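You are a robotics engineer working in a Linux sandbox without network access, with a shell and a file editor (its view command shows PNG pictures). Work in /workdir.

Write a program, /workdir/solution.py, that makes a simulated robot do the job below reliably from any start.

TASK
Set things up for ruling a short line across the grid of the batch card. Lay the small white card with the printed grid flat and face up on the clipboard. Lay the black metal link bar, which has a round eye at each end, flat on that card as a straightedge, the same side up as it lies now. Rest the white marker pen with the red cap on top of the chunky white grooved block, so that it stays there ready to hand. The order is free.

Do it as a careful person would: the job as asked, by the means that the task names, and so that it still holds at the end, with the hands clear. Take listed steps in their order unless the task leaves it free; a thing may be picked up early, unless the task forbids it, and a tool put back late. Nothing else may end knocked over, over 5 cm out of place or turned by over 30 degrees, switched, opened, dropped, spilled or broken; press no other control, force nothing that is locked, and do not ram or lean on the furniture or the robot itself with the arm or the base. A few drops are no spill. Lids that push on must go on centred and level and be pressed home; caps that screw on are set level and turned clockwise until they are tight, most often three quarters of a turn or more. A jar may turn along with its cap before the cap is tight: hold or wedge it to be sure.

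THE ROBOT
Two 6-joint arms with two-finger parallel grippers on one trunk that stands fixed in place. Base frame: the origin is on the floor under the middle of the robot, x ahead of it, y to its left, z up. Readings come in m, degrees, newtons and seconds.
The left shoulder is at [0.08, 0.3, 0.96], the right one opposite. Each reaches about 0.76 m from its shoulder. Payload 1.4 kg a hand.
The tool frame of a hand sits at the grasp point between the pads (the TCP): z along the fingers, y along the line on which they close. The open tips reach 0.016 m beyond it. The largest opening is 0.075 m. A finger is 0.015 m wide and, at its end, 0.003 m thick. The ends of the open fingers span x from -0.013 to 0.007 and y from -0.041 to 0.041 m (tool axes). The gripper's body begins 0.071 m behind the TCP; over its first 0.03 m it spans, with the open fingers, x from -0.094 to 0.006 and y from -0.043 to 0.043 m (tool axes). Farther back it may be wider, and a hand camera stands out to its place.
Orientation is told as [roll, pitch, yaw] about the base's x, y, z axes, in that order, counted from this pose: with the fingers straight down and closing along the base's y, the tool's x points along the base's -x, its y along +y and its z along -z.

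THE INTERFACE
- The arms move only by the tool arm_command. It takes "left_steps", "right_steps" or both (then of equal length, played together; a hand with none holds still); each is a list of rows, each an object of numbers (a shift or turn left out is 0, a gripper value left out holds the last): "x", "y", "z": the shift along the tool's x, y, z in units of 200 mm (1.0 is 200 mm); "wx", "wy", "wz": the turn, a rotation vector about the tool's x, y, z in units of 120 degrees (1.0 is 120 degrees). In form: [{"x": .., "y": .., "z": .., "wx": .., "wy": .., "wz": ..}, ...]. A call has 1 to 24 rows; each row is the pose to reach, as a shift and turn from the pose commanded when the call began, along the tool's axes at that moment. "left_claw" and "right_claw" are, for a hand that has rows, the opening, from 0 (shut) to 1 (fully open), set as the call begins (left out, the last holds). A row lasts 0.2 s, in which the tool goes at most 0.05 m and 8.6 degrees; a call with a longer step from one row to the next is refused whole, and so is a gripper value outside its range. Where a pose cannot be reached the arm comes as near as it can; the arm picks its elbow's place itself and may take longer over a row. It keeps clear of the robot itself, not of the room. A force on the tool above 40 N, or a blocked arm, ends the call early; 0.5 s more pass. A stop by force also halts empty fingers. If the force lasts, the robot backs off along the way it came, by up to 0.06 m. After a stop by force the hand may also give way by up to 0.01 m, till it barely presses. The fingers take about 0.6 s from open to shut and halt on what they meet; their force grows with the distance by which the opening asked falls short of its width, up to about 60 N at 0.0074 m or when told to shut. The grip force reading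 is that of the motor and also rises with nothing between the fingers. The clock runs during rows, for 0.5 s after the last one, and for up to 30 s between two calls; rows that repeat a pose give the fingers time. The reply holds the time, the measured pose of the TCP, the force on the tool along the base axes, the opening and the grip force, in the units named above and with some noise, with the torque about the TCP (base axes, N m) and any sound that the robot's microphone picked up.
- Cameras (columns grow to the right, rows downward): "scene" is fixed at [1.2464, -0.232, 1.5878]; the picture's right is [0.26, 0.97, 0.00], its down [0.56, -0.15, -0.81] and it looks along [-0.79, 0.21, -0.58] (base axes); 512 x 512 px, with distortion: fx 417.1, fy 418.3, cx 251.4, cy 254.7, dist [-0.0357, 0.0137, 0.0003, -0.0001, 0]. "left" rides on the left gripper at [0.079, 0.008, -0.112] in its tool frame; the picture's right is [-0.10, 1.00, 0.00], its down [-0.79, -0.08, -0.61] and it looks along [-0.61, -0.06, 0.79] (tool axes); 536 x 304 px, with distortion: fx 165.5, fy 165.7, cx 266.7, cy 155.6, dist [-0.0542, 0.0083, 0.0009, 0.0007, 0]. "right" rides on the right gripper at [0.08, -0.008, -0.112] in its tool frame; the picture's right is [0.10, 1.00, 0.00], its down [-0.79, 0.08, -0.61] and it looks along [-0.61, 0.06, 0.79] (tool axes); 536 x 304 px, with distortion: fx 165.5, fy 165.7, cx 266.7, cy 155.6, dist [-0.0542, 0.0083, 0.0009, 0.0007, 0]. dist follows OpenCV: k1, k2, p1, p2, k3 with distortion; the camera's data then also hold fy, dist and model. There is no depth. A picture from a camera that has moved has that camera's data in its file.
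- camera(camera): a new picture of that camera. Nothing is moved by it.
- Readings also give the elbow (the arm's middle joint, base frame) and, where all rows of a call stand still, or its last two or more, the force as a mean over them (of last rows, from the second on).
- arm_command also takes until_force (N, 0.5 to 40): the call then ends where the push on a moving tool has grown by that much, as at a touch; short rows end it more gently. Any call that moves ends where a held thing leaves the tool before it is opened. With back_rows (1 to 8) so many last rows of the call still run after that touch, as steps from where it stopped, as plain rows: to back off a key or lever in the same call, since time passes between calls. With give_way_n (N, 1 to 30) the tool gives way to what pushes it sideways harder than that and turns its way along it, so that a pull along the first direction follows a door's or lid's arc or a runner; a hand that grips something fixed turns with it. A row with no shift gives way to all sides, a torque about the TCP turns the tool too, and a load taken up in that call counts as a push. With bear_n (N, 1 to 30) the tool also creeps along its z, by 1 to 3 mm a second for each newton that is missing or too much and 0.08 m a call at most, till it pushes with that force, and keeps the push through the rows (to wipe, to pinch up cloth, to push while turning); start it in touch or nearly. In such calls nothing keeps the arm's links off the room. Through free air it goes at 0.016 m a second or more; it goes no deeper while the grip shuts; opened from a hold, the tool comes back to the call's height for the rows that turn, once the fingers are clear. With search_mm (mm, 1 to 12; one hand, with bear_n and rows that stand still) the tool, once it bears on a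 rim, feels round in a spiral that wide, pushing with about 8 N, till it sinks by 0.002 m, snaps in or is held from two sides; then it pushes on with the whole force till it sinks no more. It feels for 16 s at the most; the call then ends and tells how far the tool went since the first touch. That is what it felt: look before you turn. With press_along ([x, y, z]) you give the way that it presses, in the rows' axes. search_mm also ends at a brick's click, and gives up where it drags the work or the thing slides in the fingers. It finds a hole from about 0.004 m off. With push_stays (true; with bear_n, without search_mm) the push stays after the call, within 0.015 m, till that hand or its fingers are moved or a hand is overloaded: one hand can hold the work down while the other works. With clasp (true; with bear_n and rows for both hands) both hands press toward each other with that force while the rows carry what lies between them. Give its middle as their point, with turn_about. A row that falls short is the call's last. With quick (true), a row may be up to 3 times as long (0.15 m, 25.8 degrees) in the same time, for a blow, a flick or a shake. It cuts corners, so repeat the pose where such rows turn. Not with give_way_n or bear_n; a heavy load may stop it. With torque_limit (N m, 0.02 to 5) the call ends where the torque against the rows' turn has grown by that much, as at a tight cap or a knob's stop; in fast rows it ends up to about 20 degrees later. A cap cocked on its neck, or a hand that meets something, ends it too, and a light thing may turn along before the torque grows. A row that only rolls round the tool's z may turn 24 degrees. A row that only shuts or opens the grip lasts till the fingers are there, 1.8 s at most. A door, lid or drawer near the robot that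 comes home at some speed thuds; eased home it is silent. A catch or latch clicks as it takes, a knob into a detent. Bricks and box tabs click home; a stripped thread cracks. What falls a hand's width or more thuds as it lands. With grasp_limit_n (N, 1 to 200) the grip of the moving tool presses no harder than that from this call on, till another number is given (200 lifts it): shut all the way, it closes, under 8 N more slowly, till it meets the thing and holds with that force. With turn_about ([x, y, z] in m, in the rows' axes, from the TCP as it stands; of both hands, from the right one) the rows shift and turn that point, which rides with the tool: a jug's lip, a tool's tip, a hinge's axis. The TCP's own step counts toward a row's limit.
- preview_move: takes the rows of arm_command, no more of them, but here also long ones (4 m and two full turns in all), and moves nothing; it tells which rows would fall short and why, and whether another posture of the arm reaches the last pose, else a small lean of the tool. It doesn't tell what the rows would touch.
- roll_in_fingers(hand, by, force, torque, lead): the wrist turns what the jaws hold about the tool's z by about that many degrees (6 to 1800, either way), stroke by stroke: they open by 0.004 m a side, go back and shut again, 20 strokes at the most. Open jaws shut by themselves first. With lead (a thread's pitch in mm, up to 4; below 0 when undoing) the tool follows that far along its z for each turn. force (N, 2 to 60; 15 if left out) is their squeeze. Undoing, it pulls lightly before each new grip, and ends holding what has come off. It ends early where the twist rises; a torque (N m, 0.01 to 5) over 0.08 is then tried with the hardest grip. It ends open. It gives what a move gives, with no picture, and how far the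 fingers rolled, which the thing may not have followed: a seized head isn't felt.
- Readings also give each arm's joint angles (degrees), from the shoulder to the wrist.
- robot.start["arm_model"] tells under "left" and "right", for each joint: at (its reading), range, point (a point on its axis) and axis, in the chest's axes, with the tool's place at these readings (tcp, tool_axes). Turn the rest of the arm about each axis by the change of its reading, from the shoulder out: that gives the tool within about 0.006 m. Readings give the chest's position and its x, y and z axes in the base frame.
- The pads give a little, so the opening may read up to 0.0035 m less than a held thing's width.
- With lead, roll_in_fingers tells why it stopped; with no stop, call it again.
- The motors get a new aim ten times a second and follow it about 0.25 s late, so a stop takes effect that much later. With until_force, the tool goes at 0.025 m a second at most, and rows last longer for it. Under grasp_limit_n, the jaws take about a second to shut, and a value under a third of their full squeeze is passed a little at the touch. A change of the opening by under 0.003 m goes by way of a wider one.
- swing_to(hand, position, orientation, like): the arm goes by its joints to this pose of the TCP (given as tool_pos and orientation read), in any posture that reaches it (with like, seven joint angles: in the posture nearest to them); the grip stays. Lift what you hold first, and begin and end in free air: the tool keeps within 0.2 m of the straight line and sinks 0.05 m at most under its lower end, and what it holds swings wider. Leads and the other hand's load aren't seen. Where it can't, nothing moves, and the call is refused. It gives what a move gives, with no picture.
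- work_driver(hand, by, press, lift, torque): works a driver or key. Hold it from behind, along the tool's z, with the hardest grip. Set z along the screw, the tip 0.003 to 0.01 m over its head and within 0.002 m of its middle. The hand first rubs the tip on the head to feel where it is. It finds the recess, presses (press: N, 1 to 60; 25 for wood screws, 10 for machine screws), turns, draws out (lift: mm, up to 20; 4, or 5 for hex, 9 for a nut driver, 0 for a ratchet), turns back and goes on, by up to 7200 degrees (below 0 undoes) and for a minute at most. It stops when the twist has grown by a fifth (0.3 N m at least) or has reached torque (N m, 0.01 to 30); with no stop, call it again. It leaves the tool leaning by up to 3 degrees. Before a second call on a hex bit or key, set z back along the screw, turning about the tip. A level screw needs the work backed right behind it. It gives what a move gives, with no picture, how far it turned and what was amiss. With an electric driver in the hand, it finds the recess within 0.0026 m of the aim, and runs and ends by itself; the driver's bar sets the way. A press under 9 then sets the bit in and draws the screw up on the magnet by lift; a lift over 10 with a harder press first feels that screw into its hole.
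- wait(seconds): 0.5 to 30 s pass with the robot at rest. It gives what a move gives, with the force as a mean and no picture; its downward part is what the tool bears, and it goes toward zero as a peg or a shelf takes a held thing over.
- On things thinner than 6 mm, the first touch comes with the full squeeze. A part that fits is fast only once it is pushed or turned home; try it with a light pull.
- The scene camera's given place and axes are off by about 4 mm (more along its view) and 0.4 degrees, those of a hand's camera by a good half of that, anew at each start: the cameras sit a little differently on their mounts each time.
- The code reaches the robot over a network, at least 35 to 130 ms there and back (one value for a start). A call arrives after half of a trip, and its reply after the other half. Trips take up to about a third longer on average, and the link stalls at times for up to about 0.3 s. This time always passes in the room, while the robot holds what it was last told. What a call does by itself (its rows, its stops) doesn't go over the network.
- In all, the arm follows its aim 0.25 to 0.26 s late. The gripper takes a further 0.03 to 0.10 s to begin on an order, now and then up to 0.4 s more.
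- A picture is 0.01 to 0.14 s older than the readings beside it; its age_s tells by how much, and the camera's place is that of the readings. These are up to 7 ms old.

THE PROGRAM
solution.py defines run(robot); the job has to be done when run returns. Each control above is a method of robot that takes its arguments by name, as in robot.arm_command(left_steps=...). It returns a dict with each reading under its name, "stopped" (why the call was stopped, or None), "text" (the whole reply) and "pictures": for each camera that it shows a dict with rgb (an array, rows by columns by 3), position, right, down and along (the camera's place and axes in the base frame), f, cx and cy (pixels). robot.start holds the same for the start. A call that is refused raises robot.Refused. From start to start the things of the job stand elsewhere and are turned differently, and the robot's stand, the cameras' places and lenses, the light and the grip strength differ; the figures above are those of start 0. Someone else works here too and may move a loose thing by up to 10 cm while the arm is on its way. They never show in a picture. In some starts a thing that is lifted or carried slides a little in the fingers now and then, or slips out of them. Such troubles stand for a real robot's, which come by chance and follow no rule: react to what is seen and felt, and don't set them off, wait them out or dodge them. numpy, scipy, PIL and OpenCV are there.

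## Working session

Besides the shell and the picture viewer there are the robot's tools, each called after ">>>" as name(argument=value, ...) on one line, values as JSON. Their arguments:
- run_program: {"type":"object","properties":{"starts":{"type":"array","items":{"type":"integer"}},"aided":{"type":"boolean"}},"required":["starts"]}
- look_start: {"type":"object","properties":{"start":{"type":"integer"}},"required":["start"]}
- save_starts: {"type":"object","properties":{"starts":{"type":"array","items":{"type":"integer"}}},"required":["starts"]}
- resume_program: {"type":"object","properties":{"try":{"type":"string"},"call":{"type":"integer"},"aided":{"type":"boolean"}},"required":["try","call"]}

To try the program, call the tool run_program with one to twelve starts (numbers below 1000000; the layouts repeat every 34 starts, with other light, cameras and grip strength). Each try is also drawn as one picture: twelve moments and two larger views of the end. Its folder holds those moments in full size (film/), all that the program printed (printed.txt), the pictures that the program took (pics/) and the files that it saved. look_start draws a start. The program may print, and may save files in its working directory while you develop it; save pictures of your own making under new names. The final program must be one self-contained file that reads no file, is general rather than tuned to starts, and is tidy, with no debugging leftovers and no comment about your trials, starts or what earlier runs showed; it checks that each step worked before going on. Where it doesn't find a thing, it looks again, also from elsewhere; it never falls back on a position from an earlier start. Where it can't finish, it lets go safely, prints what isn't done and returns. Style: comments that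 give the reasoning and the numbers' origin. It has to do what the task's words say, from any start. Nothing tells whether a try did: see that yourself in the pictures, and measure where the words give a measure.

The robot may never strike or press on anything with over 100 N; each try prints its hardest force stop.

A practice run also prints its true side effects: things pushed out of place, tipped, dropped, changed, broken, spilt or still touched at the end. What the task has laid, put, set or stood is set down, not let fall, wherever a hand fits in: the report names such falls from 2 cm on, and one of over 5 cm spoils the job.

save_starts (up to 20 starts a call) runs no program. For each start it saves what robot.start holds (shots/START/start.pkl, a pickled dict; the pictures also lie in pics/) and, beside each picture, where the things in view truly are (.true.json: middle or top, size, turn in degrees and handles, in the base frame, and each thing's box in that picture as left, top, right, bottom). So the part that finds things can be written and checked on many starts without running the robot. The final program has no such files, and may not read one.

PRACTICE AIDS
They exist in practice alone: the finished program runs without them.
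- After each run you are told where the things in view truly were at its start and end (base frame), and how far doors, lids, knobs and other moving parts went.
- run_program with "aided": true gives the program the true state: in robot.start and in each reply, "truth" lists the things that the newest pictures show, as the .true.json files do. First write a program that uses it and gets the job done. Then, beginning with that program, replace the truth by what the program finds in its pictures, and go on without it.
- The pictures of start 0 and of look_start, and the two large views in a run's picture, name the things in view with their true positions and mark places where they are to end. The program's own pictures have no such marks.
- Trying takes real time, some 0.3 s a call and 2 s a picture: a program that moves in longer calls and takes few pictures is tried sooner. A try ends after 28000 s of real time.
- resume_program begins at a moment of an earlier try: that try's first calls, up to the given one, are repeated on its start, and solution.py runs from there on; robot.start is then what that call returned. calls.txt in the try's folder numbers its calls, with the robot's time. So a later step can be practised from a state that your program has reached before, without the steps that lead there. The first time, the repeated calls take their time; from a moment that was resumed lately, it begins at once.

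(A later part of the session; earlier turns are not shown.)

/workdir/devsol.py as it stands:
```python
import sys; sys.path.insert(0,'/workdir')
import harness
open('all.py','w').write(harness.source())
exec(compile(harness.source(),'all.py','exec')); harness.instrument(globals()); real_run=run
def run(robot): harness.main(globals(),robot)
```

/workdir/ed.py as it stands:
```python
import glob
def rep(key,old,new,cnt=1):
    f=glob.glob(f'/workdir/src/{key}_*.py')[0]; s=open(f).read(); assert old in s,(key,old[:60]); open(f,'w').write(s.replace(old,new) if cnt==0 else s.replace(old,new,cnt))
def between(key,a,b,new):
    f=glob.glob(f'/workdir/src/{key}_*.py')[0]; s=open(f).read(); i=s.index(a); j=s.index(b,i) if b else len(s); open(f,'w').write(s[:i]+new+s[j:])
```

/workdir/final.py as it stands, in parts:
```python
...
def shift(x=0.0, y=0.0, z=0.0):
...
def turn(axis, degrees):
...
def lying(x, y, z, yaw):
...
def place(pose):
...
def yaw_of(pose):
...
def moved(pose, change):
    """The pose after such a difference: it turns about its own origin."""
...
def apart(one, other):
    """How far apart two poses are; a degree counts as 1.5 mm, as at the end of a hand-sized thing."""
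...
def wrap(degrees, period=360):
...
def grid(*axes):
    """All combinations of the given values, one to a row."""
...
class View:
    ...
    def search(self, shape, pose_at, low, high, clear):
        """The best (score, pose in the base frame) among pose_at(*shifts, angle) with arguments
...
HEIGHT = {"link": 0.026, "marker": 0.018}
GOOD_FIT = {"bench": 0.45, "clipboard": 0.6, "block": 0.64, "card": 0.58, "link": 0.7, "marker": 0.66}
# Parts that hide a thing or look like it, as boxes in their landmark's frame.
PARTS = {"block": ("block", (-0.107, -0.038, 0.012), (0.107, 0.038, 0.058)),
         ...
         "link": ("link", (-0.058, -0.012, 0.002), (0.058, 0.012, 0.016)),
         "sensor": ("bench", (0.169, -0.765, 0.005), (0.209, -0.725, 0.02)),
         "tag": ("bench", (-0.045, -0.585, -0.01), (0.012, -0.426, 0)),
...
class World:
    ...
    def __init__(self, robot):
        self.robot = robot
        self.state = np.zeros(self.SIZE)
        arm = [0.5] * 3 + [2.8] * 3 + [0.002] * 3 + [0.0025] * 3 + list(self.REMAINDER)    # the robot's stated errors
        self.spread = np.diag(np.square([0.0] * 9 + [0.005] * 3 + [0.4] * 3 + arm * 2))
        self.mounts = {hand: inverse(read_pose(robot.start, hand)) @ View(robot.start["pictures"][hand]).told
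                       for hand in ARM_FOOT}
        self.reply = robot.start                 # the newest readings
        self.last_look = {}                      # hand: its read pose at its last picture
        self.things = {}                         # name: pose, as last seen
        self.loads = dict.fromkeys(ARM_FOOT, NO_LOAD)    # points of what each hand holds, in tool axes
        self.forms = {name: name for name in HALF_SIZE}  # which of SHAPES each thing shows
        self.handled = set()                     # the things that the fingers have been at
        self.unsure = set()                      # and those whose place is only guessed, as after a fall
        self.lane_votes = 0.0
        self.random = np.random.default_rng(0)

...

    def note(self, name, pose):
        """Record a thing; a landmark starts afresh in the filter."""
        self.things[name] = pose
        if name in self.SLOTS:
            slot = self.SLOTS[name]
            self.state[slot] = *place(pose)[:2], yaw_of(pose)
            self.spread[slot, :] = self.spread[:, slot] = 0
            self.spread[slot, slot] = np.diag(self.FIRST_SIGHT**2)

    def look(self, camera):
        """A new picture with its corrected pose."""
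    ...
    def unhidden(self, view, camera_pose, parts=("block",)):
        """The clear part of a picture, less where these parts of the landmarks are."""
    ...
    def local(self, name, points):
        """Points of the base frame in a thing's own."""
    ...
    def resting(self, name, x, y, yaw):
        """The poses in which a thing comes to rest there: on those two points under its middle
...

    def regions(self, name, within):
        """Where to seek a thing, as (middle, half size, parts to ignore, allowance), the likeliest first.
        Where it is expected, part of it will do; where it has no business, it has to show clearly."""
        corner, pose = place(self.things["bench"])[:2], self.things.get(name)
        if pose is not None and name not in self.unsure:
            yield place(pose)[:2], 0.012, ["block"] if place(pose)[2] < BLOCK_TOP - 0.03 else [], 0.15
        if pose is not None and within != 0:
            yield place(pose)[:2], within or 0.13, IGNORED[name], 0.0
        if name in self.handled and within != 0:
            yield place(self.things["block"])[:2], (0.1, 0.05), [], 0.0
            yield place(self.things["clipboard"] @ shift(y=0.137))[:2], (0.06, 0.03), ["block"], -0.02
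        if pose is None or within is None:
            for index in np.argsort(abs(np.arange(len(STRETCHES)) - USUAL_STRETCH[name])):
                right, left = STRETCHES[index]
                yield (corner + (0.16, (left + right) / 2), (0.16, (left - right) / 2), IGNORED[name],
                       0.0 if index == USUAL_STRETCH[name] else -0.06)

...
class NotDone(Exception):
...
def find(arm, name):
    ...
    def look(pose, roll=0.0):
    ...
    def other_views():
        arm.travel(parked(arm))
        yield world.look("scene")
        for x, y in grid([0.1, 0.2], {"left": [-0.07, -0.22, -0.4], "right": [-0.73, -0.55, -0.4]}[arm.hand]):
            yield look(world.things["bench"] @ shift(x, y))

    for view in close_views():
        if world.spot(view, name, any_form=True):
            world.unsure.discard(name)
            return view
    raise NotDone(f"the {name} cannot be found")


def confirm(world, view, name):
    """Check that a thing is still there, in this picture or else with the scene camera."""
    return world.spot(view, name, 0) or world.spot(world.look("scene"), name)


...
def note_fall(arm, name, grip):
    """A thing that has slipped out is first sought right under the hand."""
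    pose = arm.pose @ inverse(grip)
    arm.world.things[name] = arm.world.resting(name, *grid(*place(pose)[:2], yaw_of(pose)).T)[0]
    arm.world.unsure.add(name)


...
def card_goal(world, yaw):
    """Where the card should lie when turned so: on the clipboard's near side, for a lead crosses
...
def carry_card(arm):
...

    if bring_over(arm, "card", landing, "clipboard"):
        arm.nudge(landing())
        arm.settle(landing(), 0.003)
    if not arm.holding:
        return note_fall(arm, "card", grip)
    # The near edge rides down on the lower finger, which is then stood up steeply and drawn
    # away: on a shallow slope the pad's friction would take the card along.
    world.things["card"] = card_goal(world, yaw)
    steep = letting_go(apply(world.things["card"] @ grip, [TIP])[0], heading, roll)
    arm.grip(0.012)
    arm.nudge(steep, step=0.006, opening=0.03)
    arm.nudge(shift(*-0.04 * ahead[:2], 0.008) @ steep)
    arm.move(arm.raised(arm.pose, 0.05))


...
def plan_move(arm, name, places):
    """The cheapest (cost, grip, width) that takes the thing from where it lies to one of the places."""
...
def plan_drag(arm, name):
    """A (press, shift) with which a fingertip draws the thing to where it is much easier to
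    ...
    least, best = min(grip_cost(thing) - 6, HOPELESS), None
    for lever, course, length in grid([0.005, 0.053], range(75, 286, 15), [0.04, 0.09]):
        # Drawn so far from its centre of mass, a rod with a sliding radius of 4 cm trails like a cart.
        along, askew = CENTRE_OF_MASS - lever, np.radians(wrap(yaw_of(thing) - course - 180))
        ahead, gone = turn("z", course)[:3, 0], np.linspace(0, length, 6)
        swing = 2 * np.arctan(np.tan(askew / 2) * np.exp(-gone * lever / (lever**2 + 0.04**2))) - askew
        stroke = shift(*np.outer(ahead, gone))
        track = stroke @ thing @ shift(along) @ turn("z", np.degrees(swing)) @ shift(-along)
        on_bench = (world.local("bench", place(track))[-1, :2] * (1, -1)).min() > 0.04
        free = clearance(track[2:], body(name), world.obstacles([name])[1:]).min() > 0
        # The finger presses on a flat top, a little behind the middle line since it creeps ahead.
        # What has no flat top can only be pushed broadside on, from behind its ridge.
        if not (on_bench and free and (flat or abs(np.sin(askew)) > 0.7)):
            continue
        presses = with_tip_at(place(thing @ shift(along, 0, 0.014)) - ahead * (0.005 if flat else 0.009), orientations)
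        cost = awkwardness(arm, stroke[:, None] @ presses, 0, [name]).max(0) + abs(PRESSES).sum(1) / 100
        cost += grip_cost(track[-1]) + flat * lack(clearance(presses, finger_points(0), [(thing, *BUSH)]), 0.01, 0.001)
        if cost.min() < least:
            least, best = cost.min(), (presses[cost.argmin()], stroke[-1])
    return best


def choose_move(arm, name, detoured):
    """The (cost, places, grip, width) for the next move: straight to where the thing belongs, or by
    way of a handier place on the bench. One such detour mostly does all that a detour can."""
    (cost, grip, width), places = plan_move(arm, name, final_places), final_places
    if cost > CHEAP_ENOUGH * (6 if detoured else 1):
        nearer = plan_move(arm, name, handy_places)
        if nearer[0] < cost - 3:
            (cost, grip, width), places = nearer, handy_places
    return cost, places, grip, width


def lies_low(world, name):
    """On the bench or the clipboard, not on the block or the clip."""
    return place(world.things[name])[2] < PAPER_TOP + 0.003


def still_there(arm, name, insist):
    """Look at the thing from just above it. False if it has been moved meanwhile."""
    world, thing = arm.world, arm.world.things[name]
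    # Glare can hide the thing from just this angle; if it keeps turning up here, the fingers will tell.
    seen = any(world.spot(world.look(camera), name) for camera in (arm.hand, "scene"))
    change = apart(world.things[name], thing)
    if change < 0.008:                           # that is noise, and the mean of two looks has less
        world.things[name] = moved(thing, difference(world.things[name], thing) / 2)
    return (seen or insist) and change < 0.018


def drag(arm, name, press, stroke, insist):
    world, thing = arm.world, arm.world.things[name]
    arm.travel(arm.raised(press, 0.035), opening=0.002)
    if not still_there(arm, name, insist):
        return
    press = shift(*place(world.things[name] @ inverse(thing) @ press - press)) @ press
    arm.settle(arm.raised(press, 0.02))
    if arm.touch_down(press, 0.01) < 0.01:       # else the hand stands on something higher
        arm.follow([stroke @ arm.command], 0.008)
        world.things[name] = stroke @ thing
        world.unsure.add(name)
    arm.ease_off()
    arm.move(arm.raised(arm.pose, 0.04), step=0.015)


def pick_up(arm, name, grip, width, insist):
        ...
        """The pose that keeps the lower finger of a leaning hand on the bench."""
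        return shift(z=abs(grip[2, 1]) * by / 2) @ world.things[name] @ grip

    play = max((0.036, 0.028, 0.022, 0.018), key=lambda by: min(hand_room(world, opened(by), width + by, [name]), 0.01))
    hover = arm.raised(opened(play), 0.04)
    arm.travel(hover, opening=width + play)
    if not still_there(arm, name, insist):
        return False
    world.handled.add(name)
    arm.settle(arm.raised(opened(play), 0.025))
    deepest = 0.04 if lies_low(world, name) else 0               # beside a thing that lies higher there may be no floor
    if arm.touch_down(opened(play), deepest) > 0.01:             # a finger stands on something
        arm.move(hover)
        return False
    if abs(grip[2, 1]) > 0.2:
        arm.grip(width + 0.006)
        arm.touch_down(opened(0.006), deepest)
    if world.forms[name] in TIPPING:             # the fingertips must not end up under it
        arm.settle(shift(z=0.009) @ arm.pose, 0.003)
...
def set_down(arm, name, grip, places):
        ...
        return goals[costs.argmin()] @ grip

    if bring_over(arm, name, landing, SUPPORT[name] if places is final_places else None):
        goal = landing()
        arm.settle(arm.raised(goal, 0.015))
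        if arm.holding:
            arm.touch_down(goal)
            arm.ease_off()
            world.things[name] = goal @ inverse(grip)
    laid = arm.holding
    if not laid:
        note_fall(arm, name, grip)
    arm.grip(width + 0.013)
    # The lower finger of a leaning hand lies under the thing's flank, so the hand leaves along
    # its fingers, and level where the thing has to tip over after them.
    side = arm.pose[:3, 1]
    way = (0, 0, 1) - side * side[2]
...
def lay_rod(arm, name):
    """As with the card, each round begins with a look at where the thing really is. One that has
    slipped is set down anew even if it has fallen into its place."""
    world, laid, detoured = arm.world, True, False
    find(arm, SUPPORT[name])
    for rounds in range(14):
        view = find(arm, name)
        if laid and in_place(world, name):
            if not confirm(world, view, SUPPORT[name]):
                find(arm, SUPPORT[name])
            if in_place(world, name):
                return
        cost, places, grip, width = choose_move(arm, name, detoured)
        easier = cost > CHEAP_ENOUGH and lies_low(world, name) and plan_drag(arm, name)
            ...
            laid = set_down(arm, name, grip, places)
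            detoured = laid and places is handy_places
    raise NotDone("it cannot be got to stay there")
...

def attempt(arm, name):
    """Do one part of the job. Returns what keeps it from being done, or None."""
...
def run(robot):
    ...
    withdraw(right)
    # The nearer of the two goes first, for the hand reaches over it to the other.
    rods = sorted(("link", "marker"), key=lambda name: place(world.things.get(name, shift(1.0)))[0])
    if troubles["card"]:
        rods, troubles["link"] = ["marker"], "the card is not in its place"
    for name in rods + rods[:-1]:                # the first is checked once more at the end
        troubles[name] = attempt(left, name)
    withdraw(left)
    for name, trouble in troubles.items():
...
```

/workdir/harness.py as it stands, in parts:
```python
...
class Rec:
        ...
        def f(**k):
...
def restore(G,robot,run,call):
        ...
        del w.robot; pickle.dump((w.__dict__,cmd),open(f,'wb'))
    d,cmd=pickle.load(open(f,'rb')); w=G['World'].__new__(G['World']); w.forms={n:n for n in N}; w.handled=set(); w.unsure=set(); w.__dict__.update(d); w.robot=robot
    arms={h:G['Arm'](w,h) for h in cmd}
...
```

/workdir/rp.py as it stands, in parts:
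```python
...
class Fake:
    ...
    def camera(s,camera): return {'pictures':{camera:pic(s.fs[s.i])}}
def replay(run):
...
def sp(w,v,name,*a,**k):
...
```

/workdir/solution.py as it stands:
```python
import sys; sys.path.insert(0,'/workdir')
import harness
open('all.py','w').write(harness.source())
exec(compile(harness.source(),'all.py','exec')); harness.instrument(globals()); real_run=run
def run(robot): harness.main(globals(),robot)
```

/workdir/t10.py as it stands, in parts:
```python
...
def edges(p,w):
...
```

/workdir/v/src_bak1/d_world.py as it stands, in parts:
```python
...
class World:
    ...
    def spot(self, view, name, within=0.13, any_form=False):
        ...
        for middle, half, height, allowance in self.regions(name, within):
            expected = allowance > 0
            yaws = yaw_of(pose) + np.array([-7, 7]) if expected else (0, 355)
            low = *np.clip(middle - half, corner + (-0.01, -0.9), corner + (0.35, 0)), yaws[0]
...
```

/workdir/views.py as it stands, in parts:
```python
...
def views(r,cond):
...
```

```bash
cd /workdir && cat > e.py <<'EOF'
from ed import *
rep('d','''GOOD_FIT = {"bench": 0.45, "clipboard": 0.6, "block": 0.64, "card": 0.58, "link": 0.7, "marker": 0.66}
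''','''# Scores just above those that other things reach by chance. A tipped link, which is no more
# than a dark bar, needs more; where a thing is well known to be, less will do.
GOOD_FIT = {"bench": 0.45, "clipboard": 0.6, "block": 0.64, "card": 0.59, "link": 0.64, "marker": 0.65}
TIPPED_DOUBT, FULL_TRUST = 0.07, 0.15
''')
rep('d','''         "sensor": (''','''         "marker": ("marker", (-0.067, -0.011, 0), (0.067, 0.011, 0.009)),
         "sensor": (''')
rep('d','''        self.unsure = set()                      # and those whose place is only guessed, as after a fall
''','''        self.trust = {}                          # name: by how much a fit at that pose may fall short
''')
rep('d','''    def note(self, name, pose):
        """Record a thing; a landmark starts afresh in the filter."""
        self.things[name] = pose
''','''    def note(self, name, pose, trust=FULL_TRUST):
        """Record a thing; a landmark starts afresh in the filter."""
        self.things[name], self.trust[name] = pose, min(trust, FULL_TRUST)
''')
between('d','    def regions(self',None,'''    def lies_low(self, name):
        """On the bench or the clipboard, not on the block or the clip."""
        return place(self.things[name])[2] < PAPER_TOP + 0.003

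    def regions(self, name, within):
        """Where to seek a thing, as (middle, half size, parts to ignore, allowance), the likeliest first.
        Where it is expected, part of it will do; where it has no business, it has to show clearly."""
        corner, pose = place(self.things["bench"])[:2], self.things.get(name)
        if self.trust.get(name):
            hiding = [part for part in IGNORED[name] if part in ("block", "link") and self.lies_low(name)]
            yield place(pose)[:2], 0.012, hiding, self.trust[name]
        if pose is not None:
            yield place(pose)[:2], 0.13 if within is None else within, IGNORED[name], 0.0
        if name in self.handled and within != 0:
            yield place(self.things["block"])[:2], (0.1, 0.05), {"marker"} - {name}, 0.0
            yield place(self.things["clipboard"] @ shift(y=0.15))[:2], (0.08, 0.04), [], -0.01
        if pose is None or within is None:
            for index in np.argsort(abs(np.arange(len(STRETCHES)) - USUAL_STRETCH[name])):
                right, left = STRETCHES[index]
                yield (corner + (0.16, (left + right) / 2), (0.16, (left - right) / 2), IGNORED[name],
                       0.0 if index == USUAL_STRETCH[name] else -0.08)

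    def spot(self, view, name, within=0.13, any_form=False, doubt=0.0):
        """Seek a thing in a picture, up to so far from where it is believed to be (None: all over
        the bench), and record it. False if it isn't seen. doubt raises the bar for a new place."""
        corner, pose = place(self.things["bench"])[:2], self.things.get(name)
        # Only the robot's own handling can have tipped a thing over.
        forms = [form for form in SHAPES if form.startswith(name) and any_form and name in self.handled]
        best, found = -np.inf, None
        self.tried = []  #DBG
        for middle, half, ignored, allowance in self.regions(name, within):
            expected, clear = allowance > 0, self.unhidden(view, view.pose, ignored)
            yaws = yaw_of(pose) + np.array([-7, 7]) if expected else (0, 355)
            low = *np.clip(middle - half, corner + (0.005, -0.9), corner + (0.35, -0.01)), yaws[0]
            high = *np.clip(middle + half, corner + (0.01, -0.89), corner + (0.36, -0.005)), yaws[1]
            for form in forms if forms and not expected else [self.forms[name]]:
                score, candidate = view.search(SHAPES[form], partial(self.resting, name), low, high, clear)
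                self.tried.append((score, candidate, form))  #DBG
                surplus = score - GOOD_FIT[name] - TIPPED_DOUBT * (form != name)
                merit = surplus + 0.03 * expected                # in a close call the expected place wins
                if surplus > doubt * (not expected) - allowance and merit > best:
                    best, found = merit, (surplus, candidate, form)
                    self.last_score = self.tried[-1]  #DBG
            if best > 0.1 and (found[2] == name or not expected):
                break
        self.last_score = self.last_score if found else max(self.tried, key=lambda t: t[0])  #DBG
        if found is None:
            return False
        surplus, candidate, self.forms[name] = found
        if name == "block" and pose is not None:                 # which end is which is left to the vote
            candidate = candidate @ turn("z", 180 * round(yaw_of(inverse(pose) @ candidate) / 180))
        unmoved = pose is not None and apart(candidate, pose) < (0.008 if name in self.SLOTS else 0.02)
        trust = max(surplus, 0) + unmoved * self.trust.get(name, 0)
        # The filter knows a landmark better than one picture does, unless it has clearly been moved.
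        if name in self.SLOTS and (unmoved or surplus < 0):
            self.trust[name] = min(max(trust, self.trust[name]), FULL_TRUST)
            return unmoved
        self.note(name, candidate, trust)
        return True
''')
rep('f','''            world.unsure.discard(name)
''','')
rep('f','''    """Check that a thing is still there, in this picture or else with the scene camera."""
    return world.spot(view, name, 0) or world.spot(world.look("scene"), name)''',
'''    """Check that a thing is still there, in this picture or else with the scene camera. The hand
    often hides it, so it counts as moved only if it shows very clearly elsewhere."""
    return world.spot(view, name, 0, doubt=0.07) or world.spot(world.look("scene"), name, doubt=0.07)''')
rep('f','''    arm.world.things[name] = arm.world.resting(name, *grid(*place(pose)[:2], yaw_of(pose)).T)[0]
    arm.world.unsure.add(name)''','''    arm.world.note(name, arm.world.resting(name, *grid(*place(pose)[:2], yaw_of(pose)).T)[0], trust=0)''')
rep('f','''    world.things["card"] = card_goal(world, yaw)''','''    world.note("card", card_goal(world, yaw))''')
between('h','def lies_low','def still_there','')
rep('h','lies_low(world, name)','world.lies_low(name)',0)
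rep('h','''        world.things[name] = stroke @ thing
        world.unsure.add(name)''','''        world.note(name, stroke @ thing, trust=0)''')
rep('h','''            world.things[name] = goal @ inverse(grip)''','''            world.note(name, goal @ inverse(grip))''')
EOF
python e.py; sed -i 's/w.unsure=set(); w.__dict__.update(d)/w.__dict__.update(d); w.trust={n:.15 for n in w.things}/' harness.py; grep -n unsure src/*.py; cat > t.py <<'EOF'
from rp import *
for n,cam,v,w in replay('034_start101'):
    if n==76: w.note('card',lying(.67,.019,.904,167)); sp(w,v,'card')
    if n==178: w.note('link',lying(.67,.019,.9055,167)); sp(w,v,'link')
    if n in(178,179,182): sp(w,v,'card',0 if cam=='left' else .13)
    if n>182: break
EOF
python t.py
```

```text
    card True [('0.61', [669, 24, 904], 168, 'card'), ('0.61', [669, 24, 904], 168, 'card')]
    link True [('0.56', [673, 16, 904], 151, 'link'), ('0.56', [673, 16, 904], 151, 'link')]
    card True [('0.49', [668, 20, 904], 166, 'card'), ('0.49', [668, 20, 904], 166, 'card')]
    card True [('0.44', [668, 22, 904], 164, 'card'), ('0.57', [550, 31, 900], -88, 'card')]
    card True [('0.48', [667, 21, 904], 168, 'card'), ('0.48', [667, 21, 904], 168, 'card')]
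```

```bash
cd /workdir && cat > e.py <<'EOF'
from ed import *
rep('d','''        if pose is not None:
            yield place(pose)[:2], 0.13 if within is None else within, IGNORED[name], 0.0''','''        if pose is not None and within != 0:
            yield place(pose)[:2], within or 0.13, IGNORED[name], 0.0''')
rep('d','''            low = *np.clip(middle - half, corner + (0.005, -0.9), corner + (0.35, -0.01)), yaws[0]
            high = *np.clip(middle + half, corner + (0.01, -0.89), corner + (0.36, -0.005)), yaws[1]''',
'''            low, high = np.c_[np.clip([middle - half, middle + half], corner - (0, 0.9), corner + (0.36, 0)), yaws]''')
rep('d','''                if surplus > doubt * (not expected) - allowance and merit > best:''','''                if surplus > doubt * (not expected) - allowance and merit > best and self.inset(candidate) > 0:''')
rep('d','''    def lies_low(self''','''    def inset(self, pose):
        """How far a pose lies inside the bench's front and left edges."""
        x, y, _ = place(inverse(self.things["bench"]) @ pose)
        return min(x, -y)

    def lies_low(self''')
rep('d','''        self.last_score = self.last_score if found else max(self.tried, key=lambda t: t[0])  #DBG''','''        self.last_score = self.last_score if found else max(self.tried + [(0, pose, name)], key=lambda t: t[0])  #DBG''')
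rep('g','''        on_bench = (world.local("bench", place(track))[-1, :2] * (1, -1)).min() > 0.04
''','')
rep('g','if not (on_bench and free','if not (world.inset(track[-1]) > 0.04 and free')
rep('h','def choose_move(arm, name, detoured):','def choose_move(arm, name, detours):')
rep('h','''way of a handier place on the bench. One such detour mostly does all that a detour can."""''','''way of a handier place on the bench. Each detour made before promises less from another."""''')
rep('h','CHEAP_ENOUGH * (6 if detoured else 1)','CHEAP_ENOUGH * 6**detours')
rep('h','world, laid, detoured = arm.world, True, False','world, laid, detours = arm.world, True, 0')
rep('h','''        cost, places, grip, width = choose_move(arm, name, detoured)''','''        for other in HEIGHT.keys() - world.handled - {name}:     # it may have been put in the way
            world.spot(view, other, doubt=0.07)
        cost, places, grip, width = choose_move(arm, name, detours)''')
rep('h','detoured = laid and places is handy_places','detours = detours + 1 if laid and places is handy_places else 0')
rep('h','''    world.handled.add(name)
''','''    world.handled.add(name)
    world.trust[name] = 0
''')
rep('h','''    # The nearer of the two goes first, for the hand reaches over it to the other.
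    rods = sorted(("link", "marker"), key=lambda name: place(world.things.get(name, shift(1.0)))[0])
    if troubles["card"]:
        rods, troubles["link"] = ["marker"], "the card is not in its place"
''','''    if troubles["card"]:
        rods, troubles["link"] = ["marker"], "the card is not in its place"
    else:
        rods = sorted(("link", "marker"), key=partial(effort, left))
''')
rep('h','''def attempt(arm''','''def effort(arm, name):
    """The easier of link and marker goes first, and so makes room for the other. The link has
    a head start, since it is carried over the marker's place."""
    if name not in arm.world.things:
        return HOPELESS
    return plan_move(arm, name, final_places)[0] - 4 * (name == "link")


def attempt(arm''')
EOF
python e.py; cat > t.py <<'EOF'
from views import *
for r,cs in (('033_start48',[246,250]),('033_start52',[224,243]),('029_start40',[161,165])):
    for c,cam,v,w,T in views(r,lambda c,k:c in cs):
        t=T['link arm']; w.handled={'link','marker'}; print(r,c,t['centre'],t['yaw'],t['tilt'])
        ok=w.spot(v,'link',.13,True)
        print('    ',ok,' | '.join(f"{f[11:] or 'flat'} {s:.2f} d{norm(place(p)[:2]-t['centre'][:2])*1000:.0f} a{wrap(yaw_of(p)-t['yaw']):.0f}" for s,p,f in sorted(w.tried,key=lambda t:-t[0])[:7]))
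        if ok:
            w.things['card']=card_goal(w,-30.); a=Arm(w,'left'); choose_move(a,'link',0); print(plan_drag(a,'link') is not None)
EOF
python t.py
```

```text
033_start48 246 [0.57, 0.101, 0.918] 92.0 31
     False flat 0.63 d7 a1 | flat 0.62 d1 a10 | left 0.60 d6 a8 | down 0.59 d4 a12 | right 0.58 d3 a-166 | left 0.58 d4 a21 | right 0.58 d4 a21
033_start48 250 [0.57, 0.101, 0.918] 92.0 31
     True flat 0.66 d1 a14 | left 0.65 d55 a90 | flat 0.63 d3 a9 | down 0.59 d7 a0 | right 0.59 d53 a92 | flat 0.54 d58 a-19 | down 0.54 d15 a-3
pick link 10.2 handy_places [-14.8   2.1  19.2] 10.0 27.0
  drag 0.003 240.0 0.04 1.5 [ 0. 30.  0.] [550.8  66.1 904. ] 101.0
True
033_start52 224 [0.628, 0.158, 0.91] -179.0 11
     True flat 0.66 d5 a-1 | flat 0.66 d5 a-1 | left 0.62 d37 a160 | flat 0.62 d52 a-102 | right 0.59 d28 a165 | down 0.58 d38 a-0 | down 0.58 d39 a-0
pick link 40.7 final_places [-43.4   2.   16.7] -5.0 51.0
False
033_start52 243 [0.628, 0.158, 0.91] -179.0 11
     True down 0.75 d35 a-179 | left 0.74 d36 a179 | right 0.71 d40 a176 | down 0.67 d6 a-162 | left 0.67 d14 a162 | right 0.66 d23 a167 | flat 0.60 d4 a-8
pick link, bush down 63.4 final_places [-52.4  -0.   18.4] -5.0 33.0
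False
029_start40 161 [0.597, 0.209, 0.977] -14.0 12
     False down 0.67 d94 a40 | down 0.66 d96 a46 | down 0.66 d97 a46 | left 0.65 d92 a40 | left 0.64 d90 a34 | left 0.64 d89 a33 | right 0.64 d97 a23
029_start40 165 [0.597, 0.209, 0.977] -14.0 12
     False flat 0.61 d103 a-153 | flat 0.61 d3 a-2 | flat 0.60 d111 a-162 | down 0.59 d94 a-169 | right 0.59 d70 a-167 | down 0.58 d18 a-176 | right 0.57 d42 a-101
```

```bash
cd /workdir && cat > e.py <<'EOF'
from ed import *
rep('d','''(0.1, 0.05), {"marker"} - {name}, 0.0''','''(0.1, 0.05), [], 0.0''')
rep('d','''shift(y=0.15))[:2], (0.08, 0.04), [], -0.01''','''shift(y=0.15))[:2], (0.07, 0.04), ["block"], 0.0''')
rep('d','''            expected, clear = allowance > 0, self.unhidden(view, view.pose, ignored)
''','''            expected = allowance > 0
''')
rep('d','''                score, candidate = view.search(SHAPES[form], partial''','''                tipped = form != name            # then the clip or the marker's shadow would pass for it
                clear = self.unhidden(view, view.pose, ignored + tipped * ["clip", "marker"])
                score, candidate = view.search(SHAPES[form], partial''')
rep('d','TIPPED_DOUBT * (form != name)','TIPPED_DOUBT * tipped')
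EOF
python e.py; python t.py; cp devsol.py solution.py
```

```text
033_start48 246 [0.57, 0.101, 0.918] 92.0 31
     False flat 0.63 d6 a0 | flat 0.62 d1 a10 | left 0.58 d4 a21 | left 0.58 d4 a21 | right 0.58 d4 a21 | right 0.57 d4 a21 | down 0.53 d14 a20
033_start48 250 [0.57, 0.101, 0.918] 92.0 31
     True flat 0.66 d2 a8 | flat 0.66 d1 a14 | down 0.54 d15 a-3 | down 0.53 d15 a-3 | right 0.51 d30 a177 | flat 0.51 d135 a-120 | down 0.50 d135 a56
pick link 9.6 handy_places [-14.8   2.1  19.2] 10.0 27.0
False
033_start52 224 [0.628, 0.158, 0.91] -179.0 11
     True flat 0.66 d5 a-1 | flat 0.62 d52 a-102 | flat 0.59 d48 a-103 | right 0.57 d15 a-10 | down 0.57 d40 a3 | left 0.56 d9 a-6 | left 0.53 d54 a-77
pick link 38.1 final_places [-43.4   2.   16.7] -5.0 51.0
False
033_start52 243 [0.628, 0.158, 0.91] -179.0 11
     False down 0.64 d28 a-21 | left 0.60 d34 a-20 | right 0.59 d45 a162 | left 0.58 d137 a-86 | flat 0.56 d18 a15 | right 0.56 d130 a95 | flat 0.54 d4 a-8
029_start40 161 [0.597, 0.209, 0.977] -14.0 12
     True flat 0.72 d2 a-0 | down 0.68 d96 a46 | down 0.67 d94 a40 | down 0.67 d93 a40 | left 0.65 d92 a40 | left 0.65 d92 a40 | left 0.65 d93 a41
pick link 14.4 final_places [-52.6  -2.2  19.2] 10.0 36.0
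False
029_start40 165 [0.597, 0.209, 0.977] -14.0 12
     True flat 0.72 d3 a-2 | flat 0.60 d111 a-162 | flat 0.59 d106 a-151 | down 0.59 d98 a50 | down 0.57 d84 a22 | down 0.57 d84 a22 | flat 0.56 d12 a-2
pick link 14.4 final_places [-52.6  -2.2  19.2] 10.0 36.0
False
```

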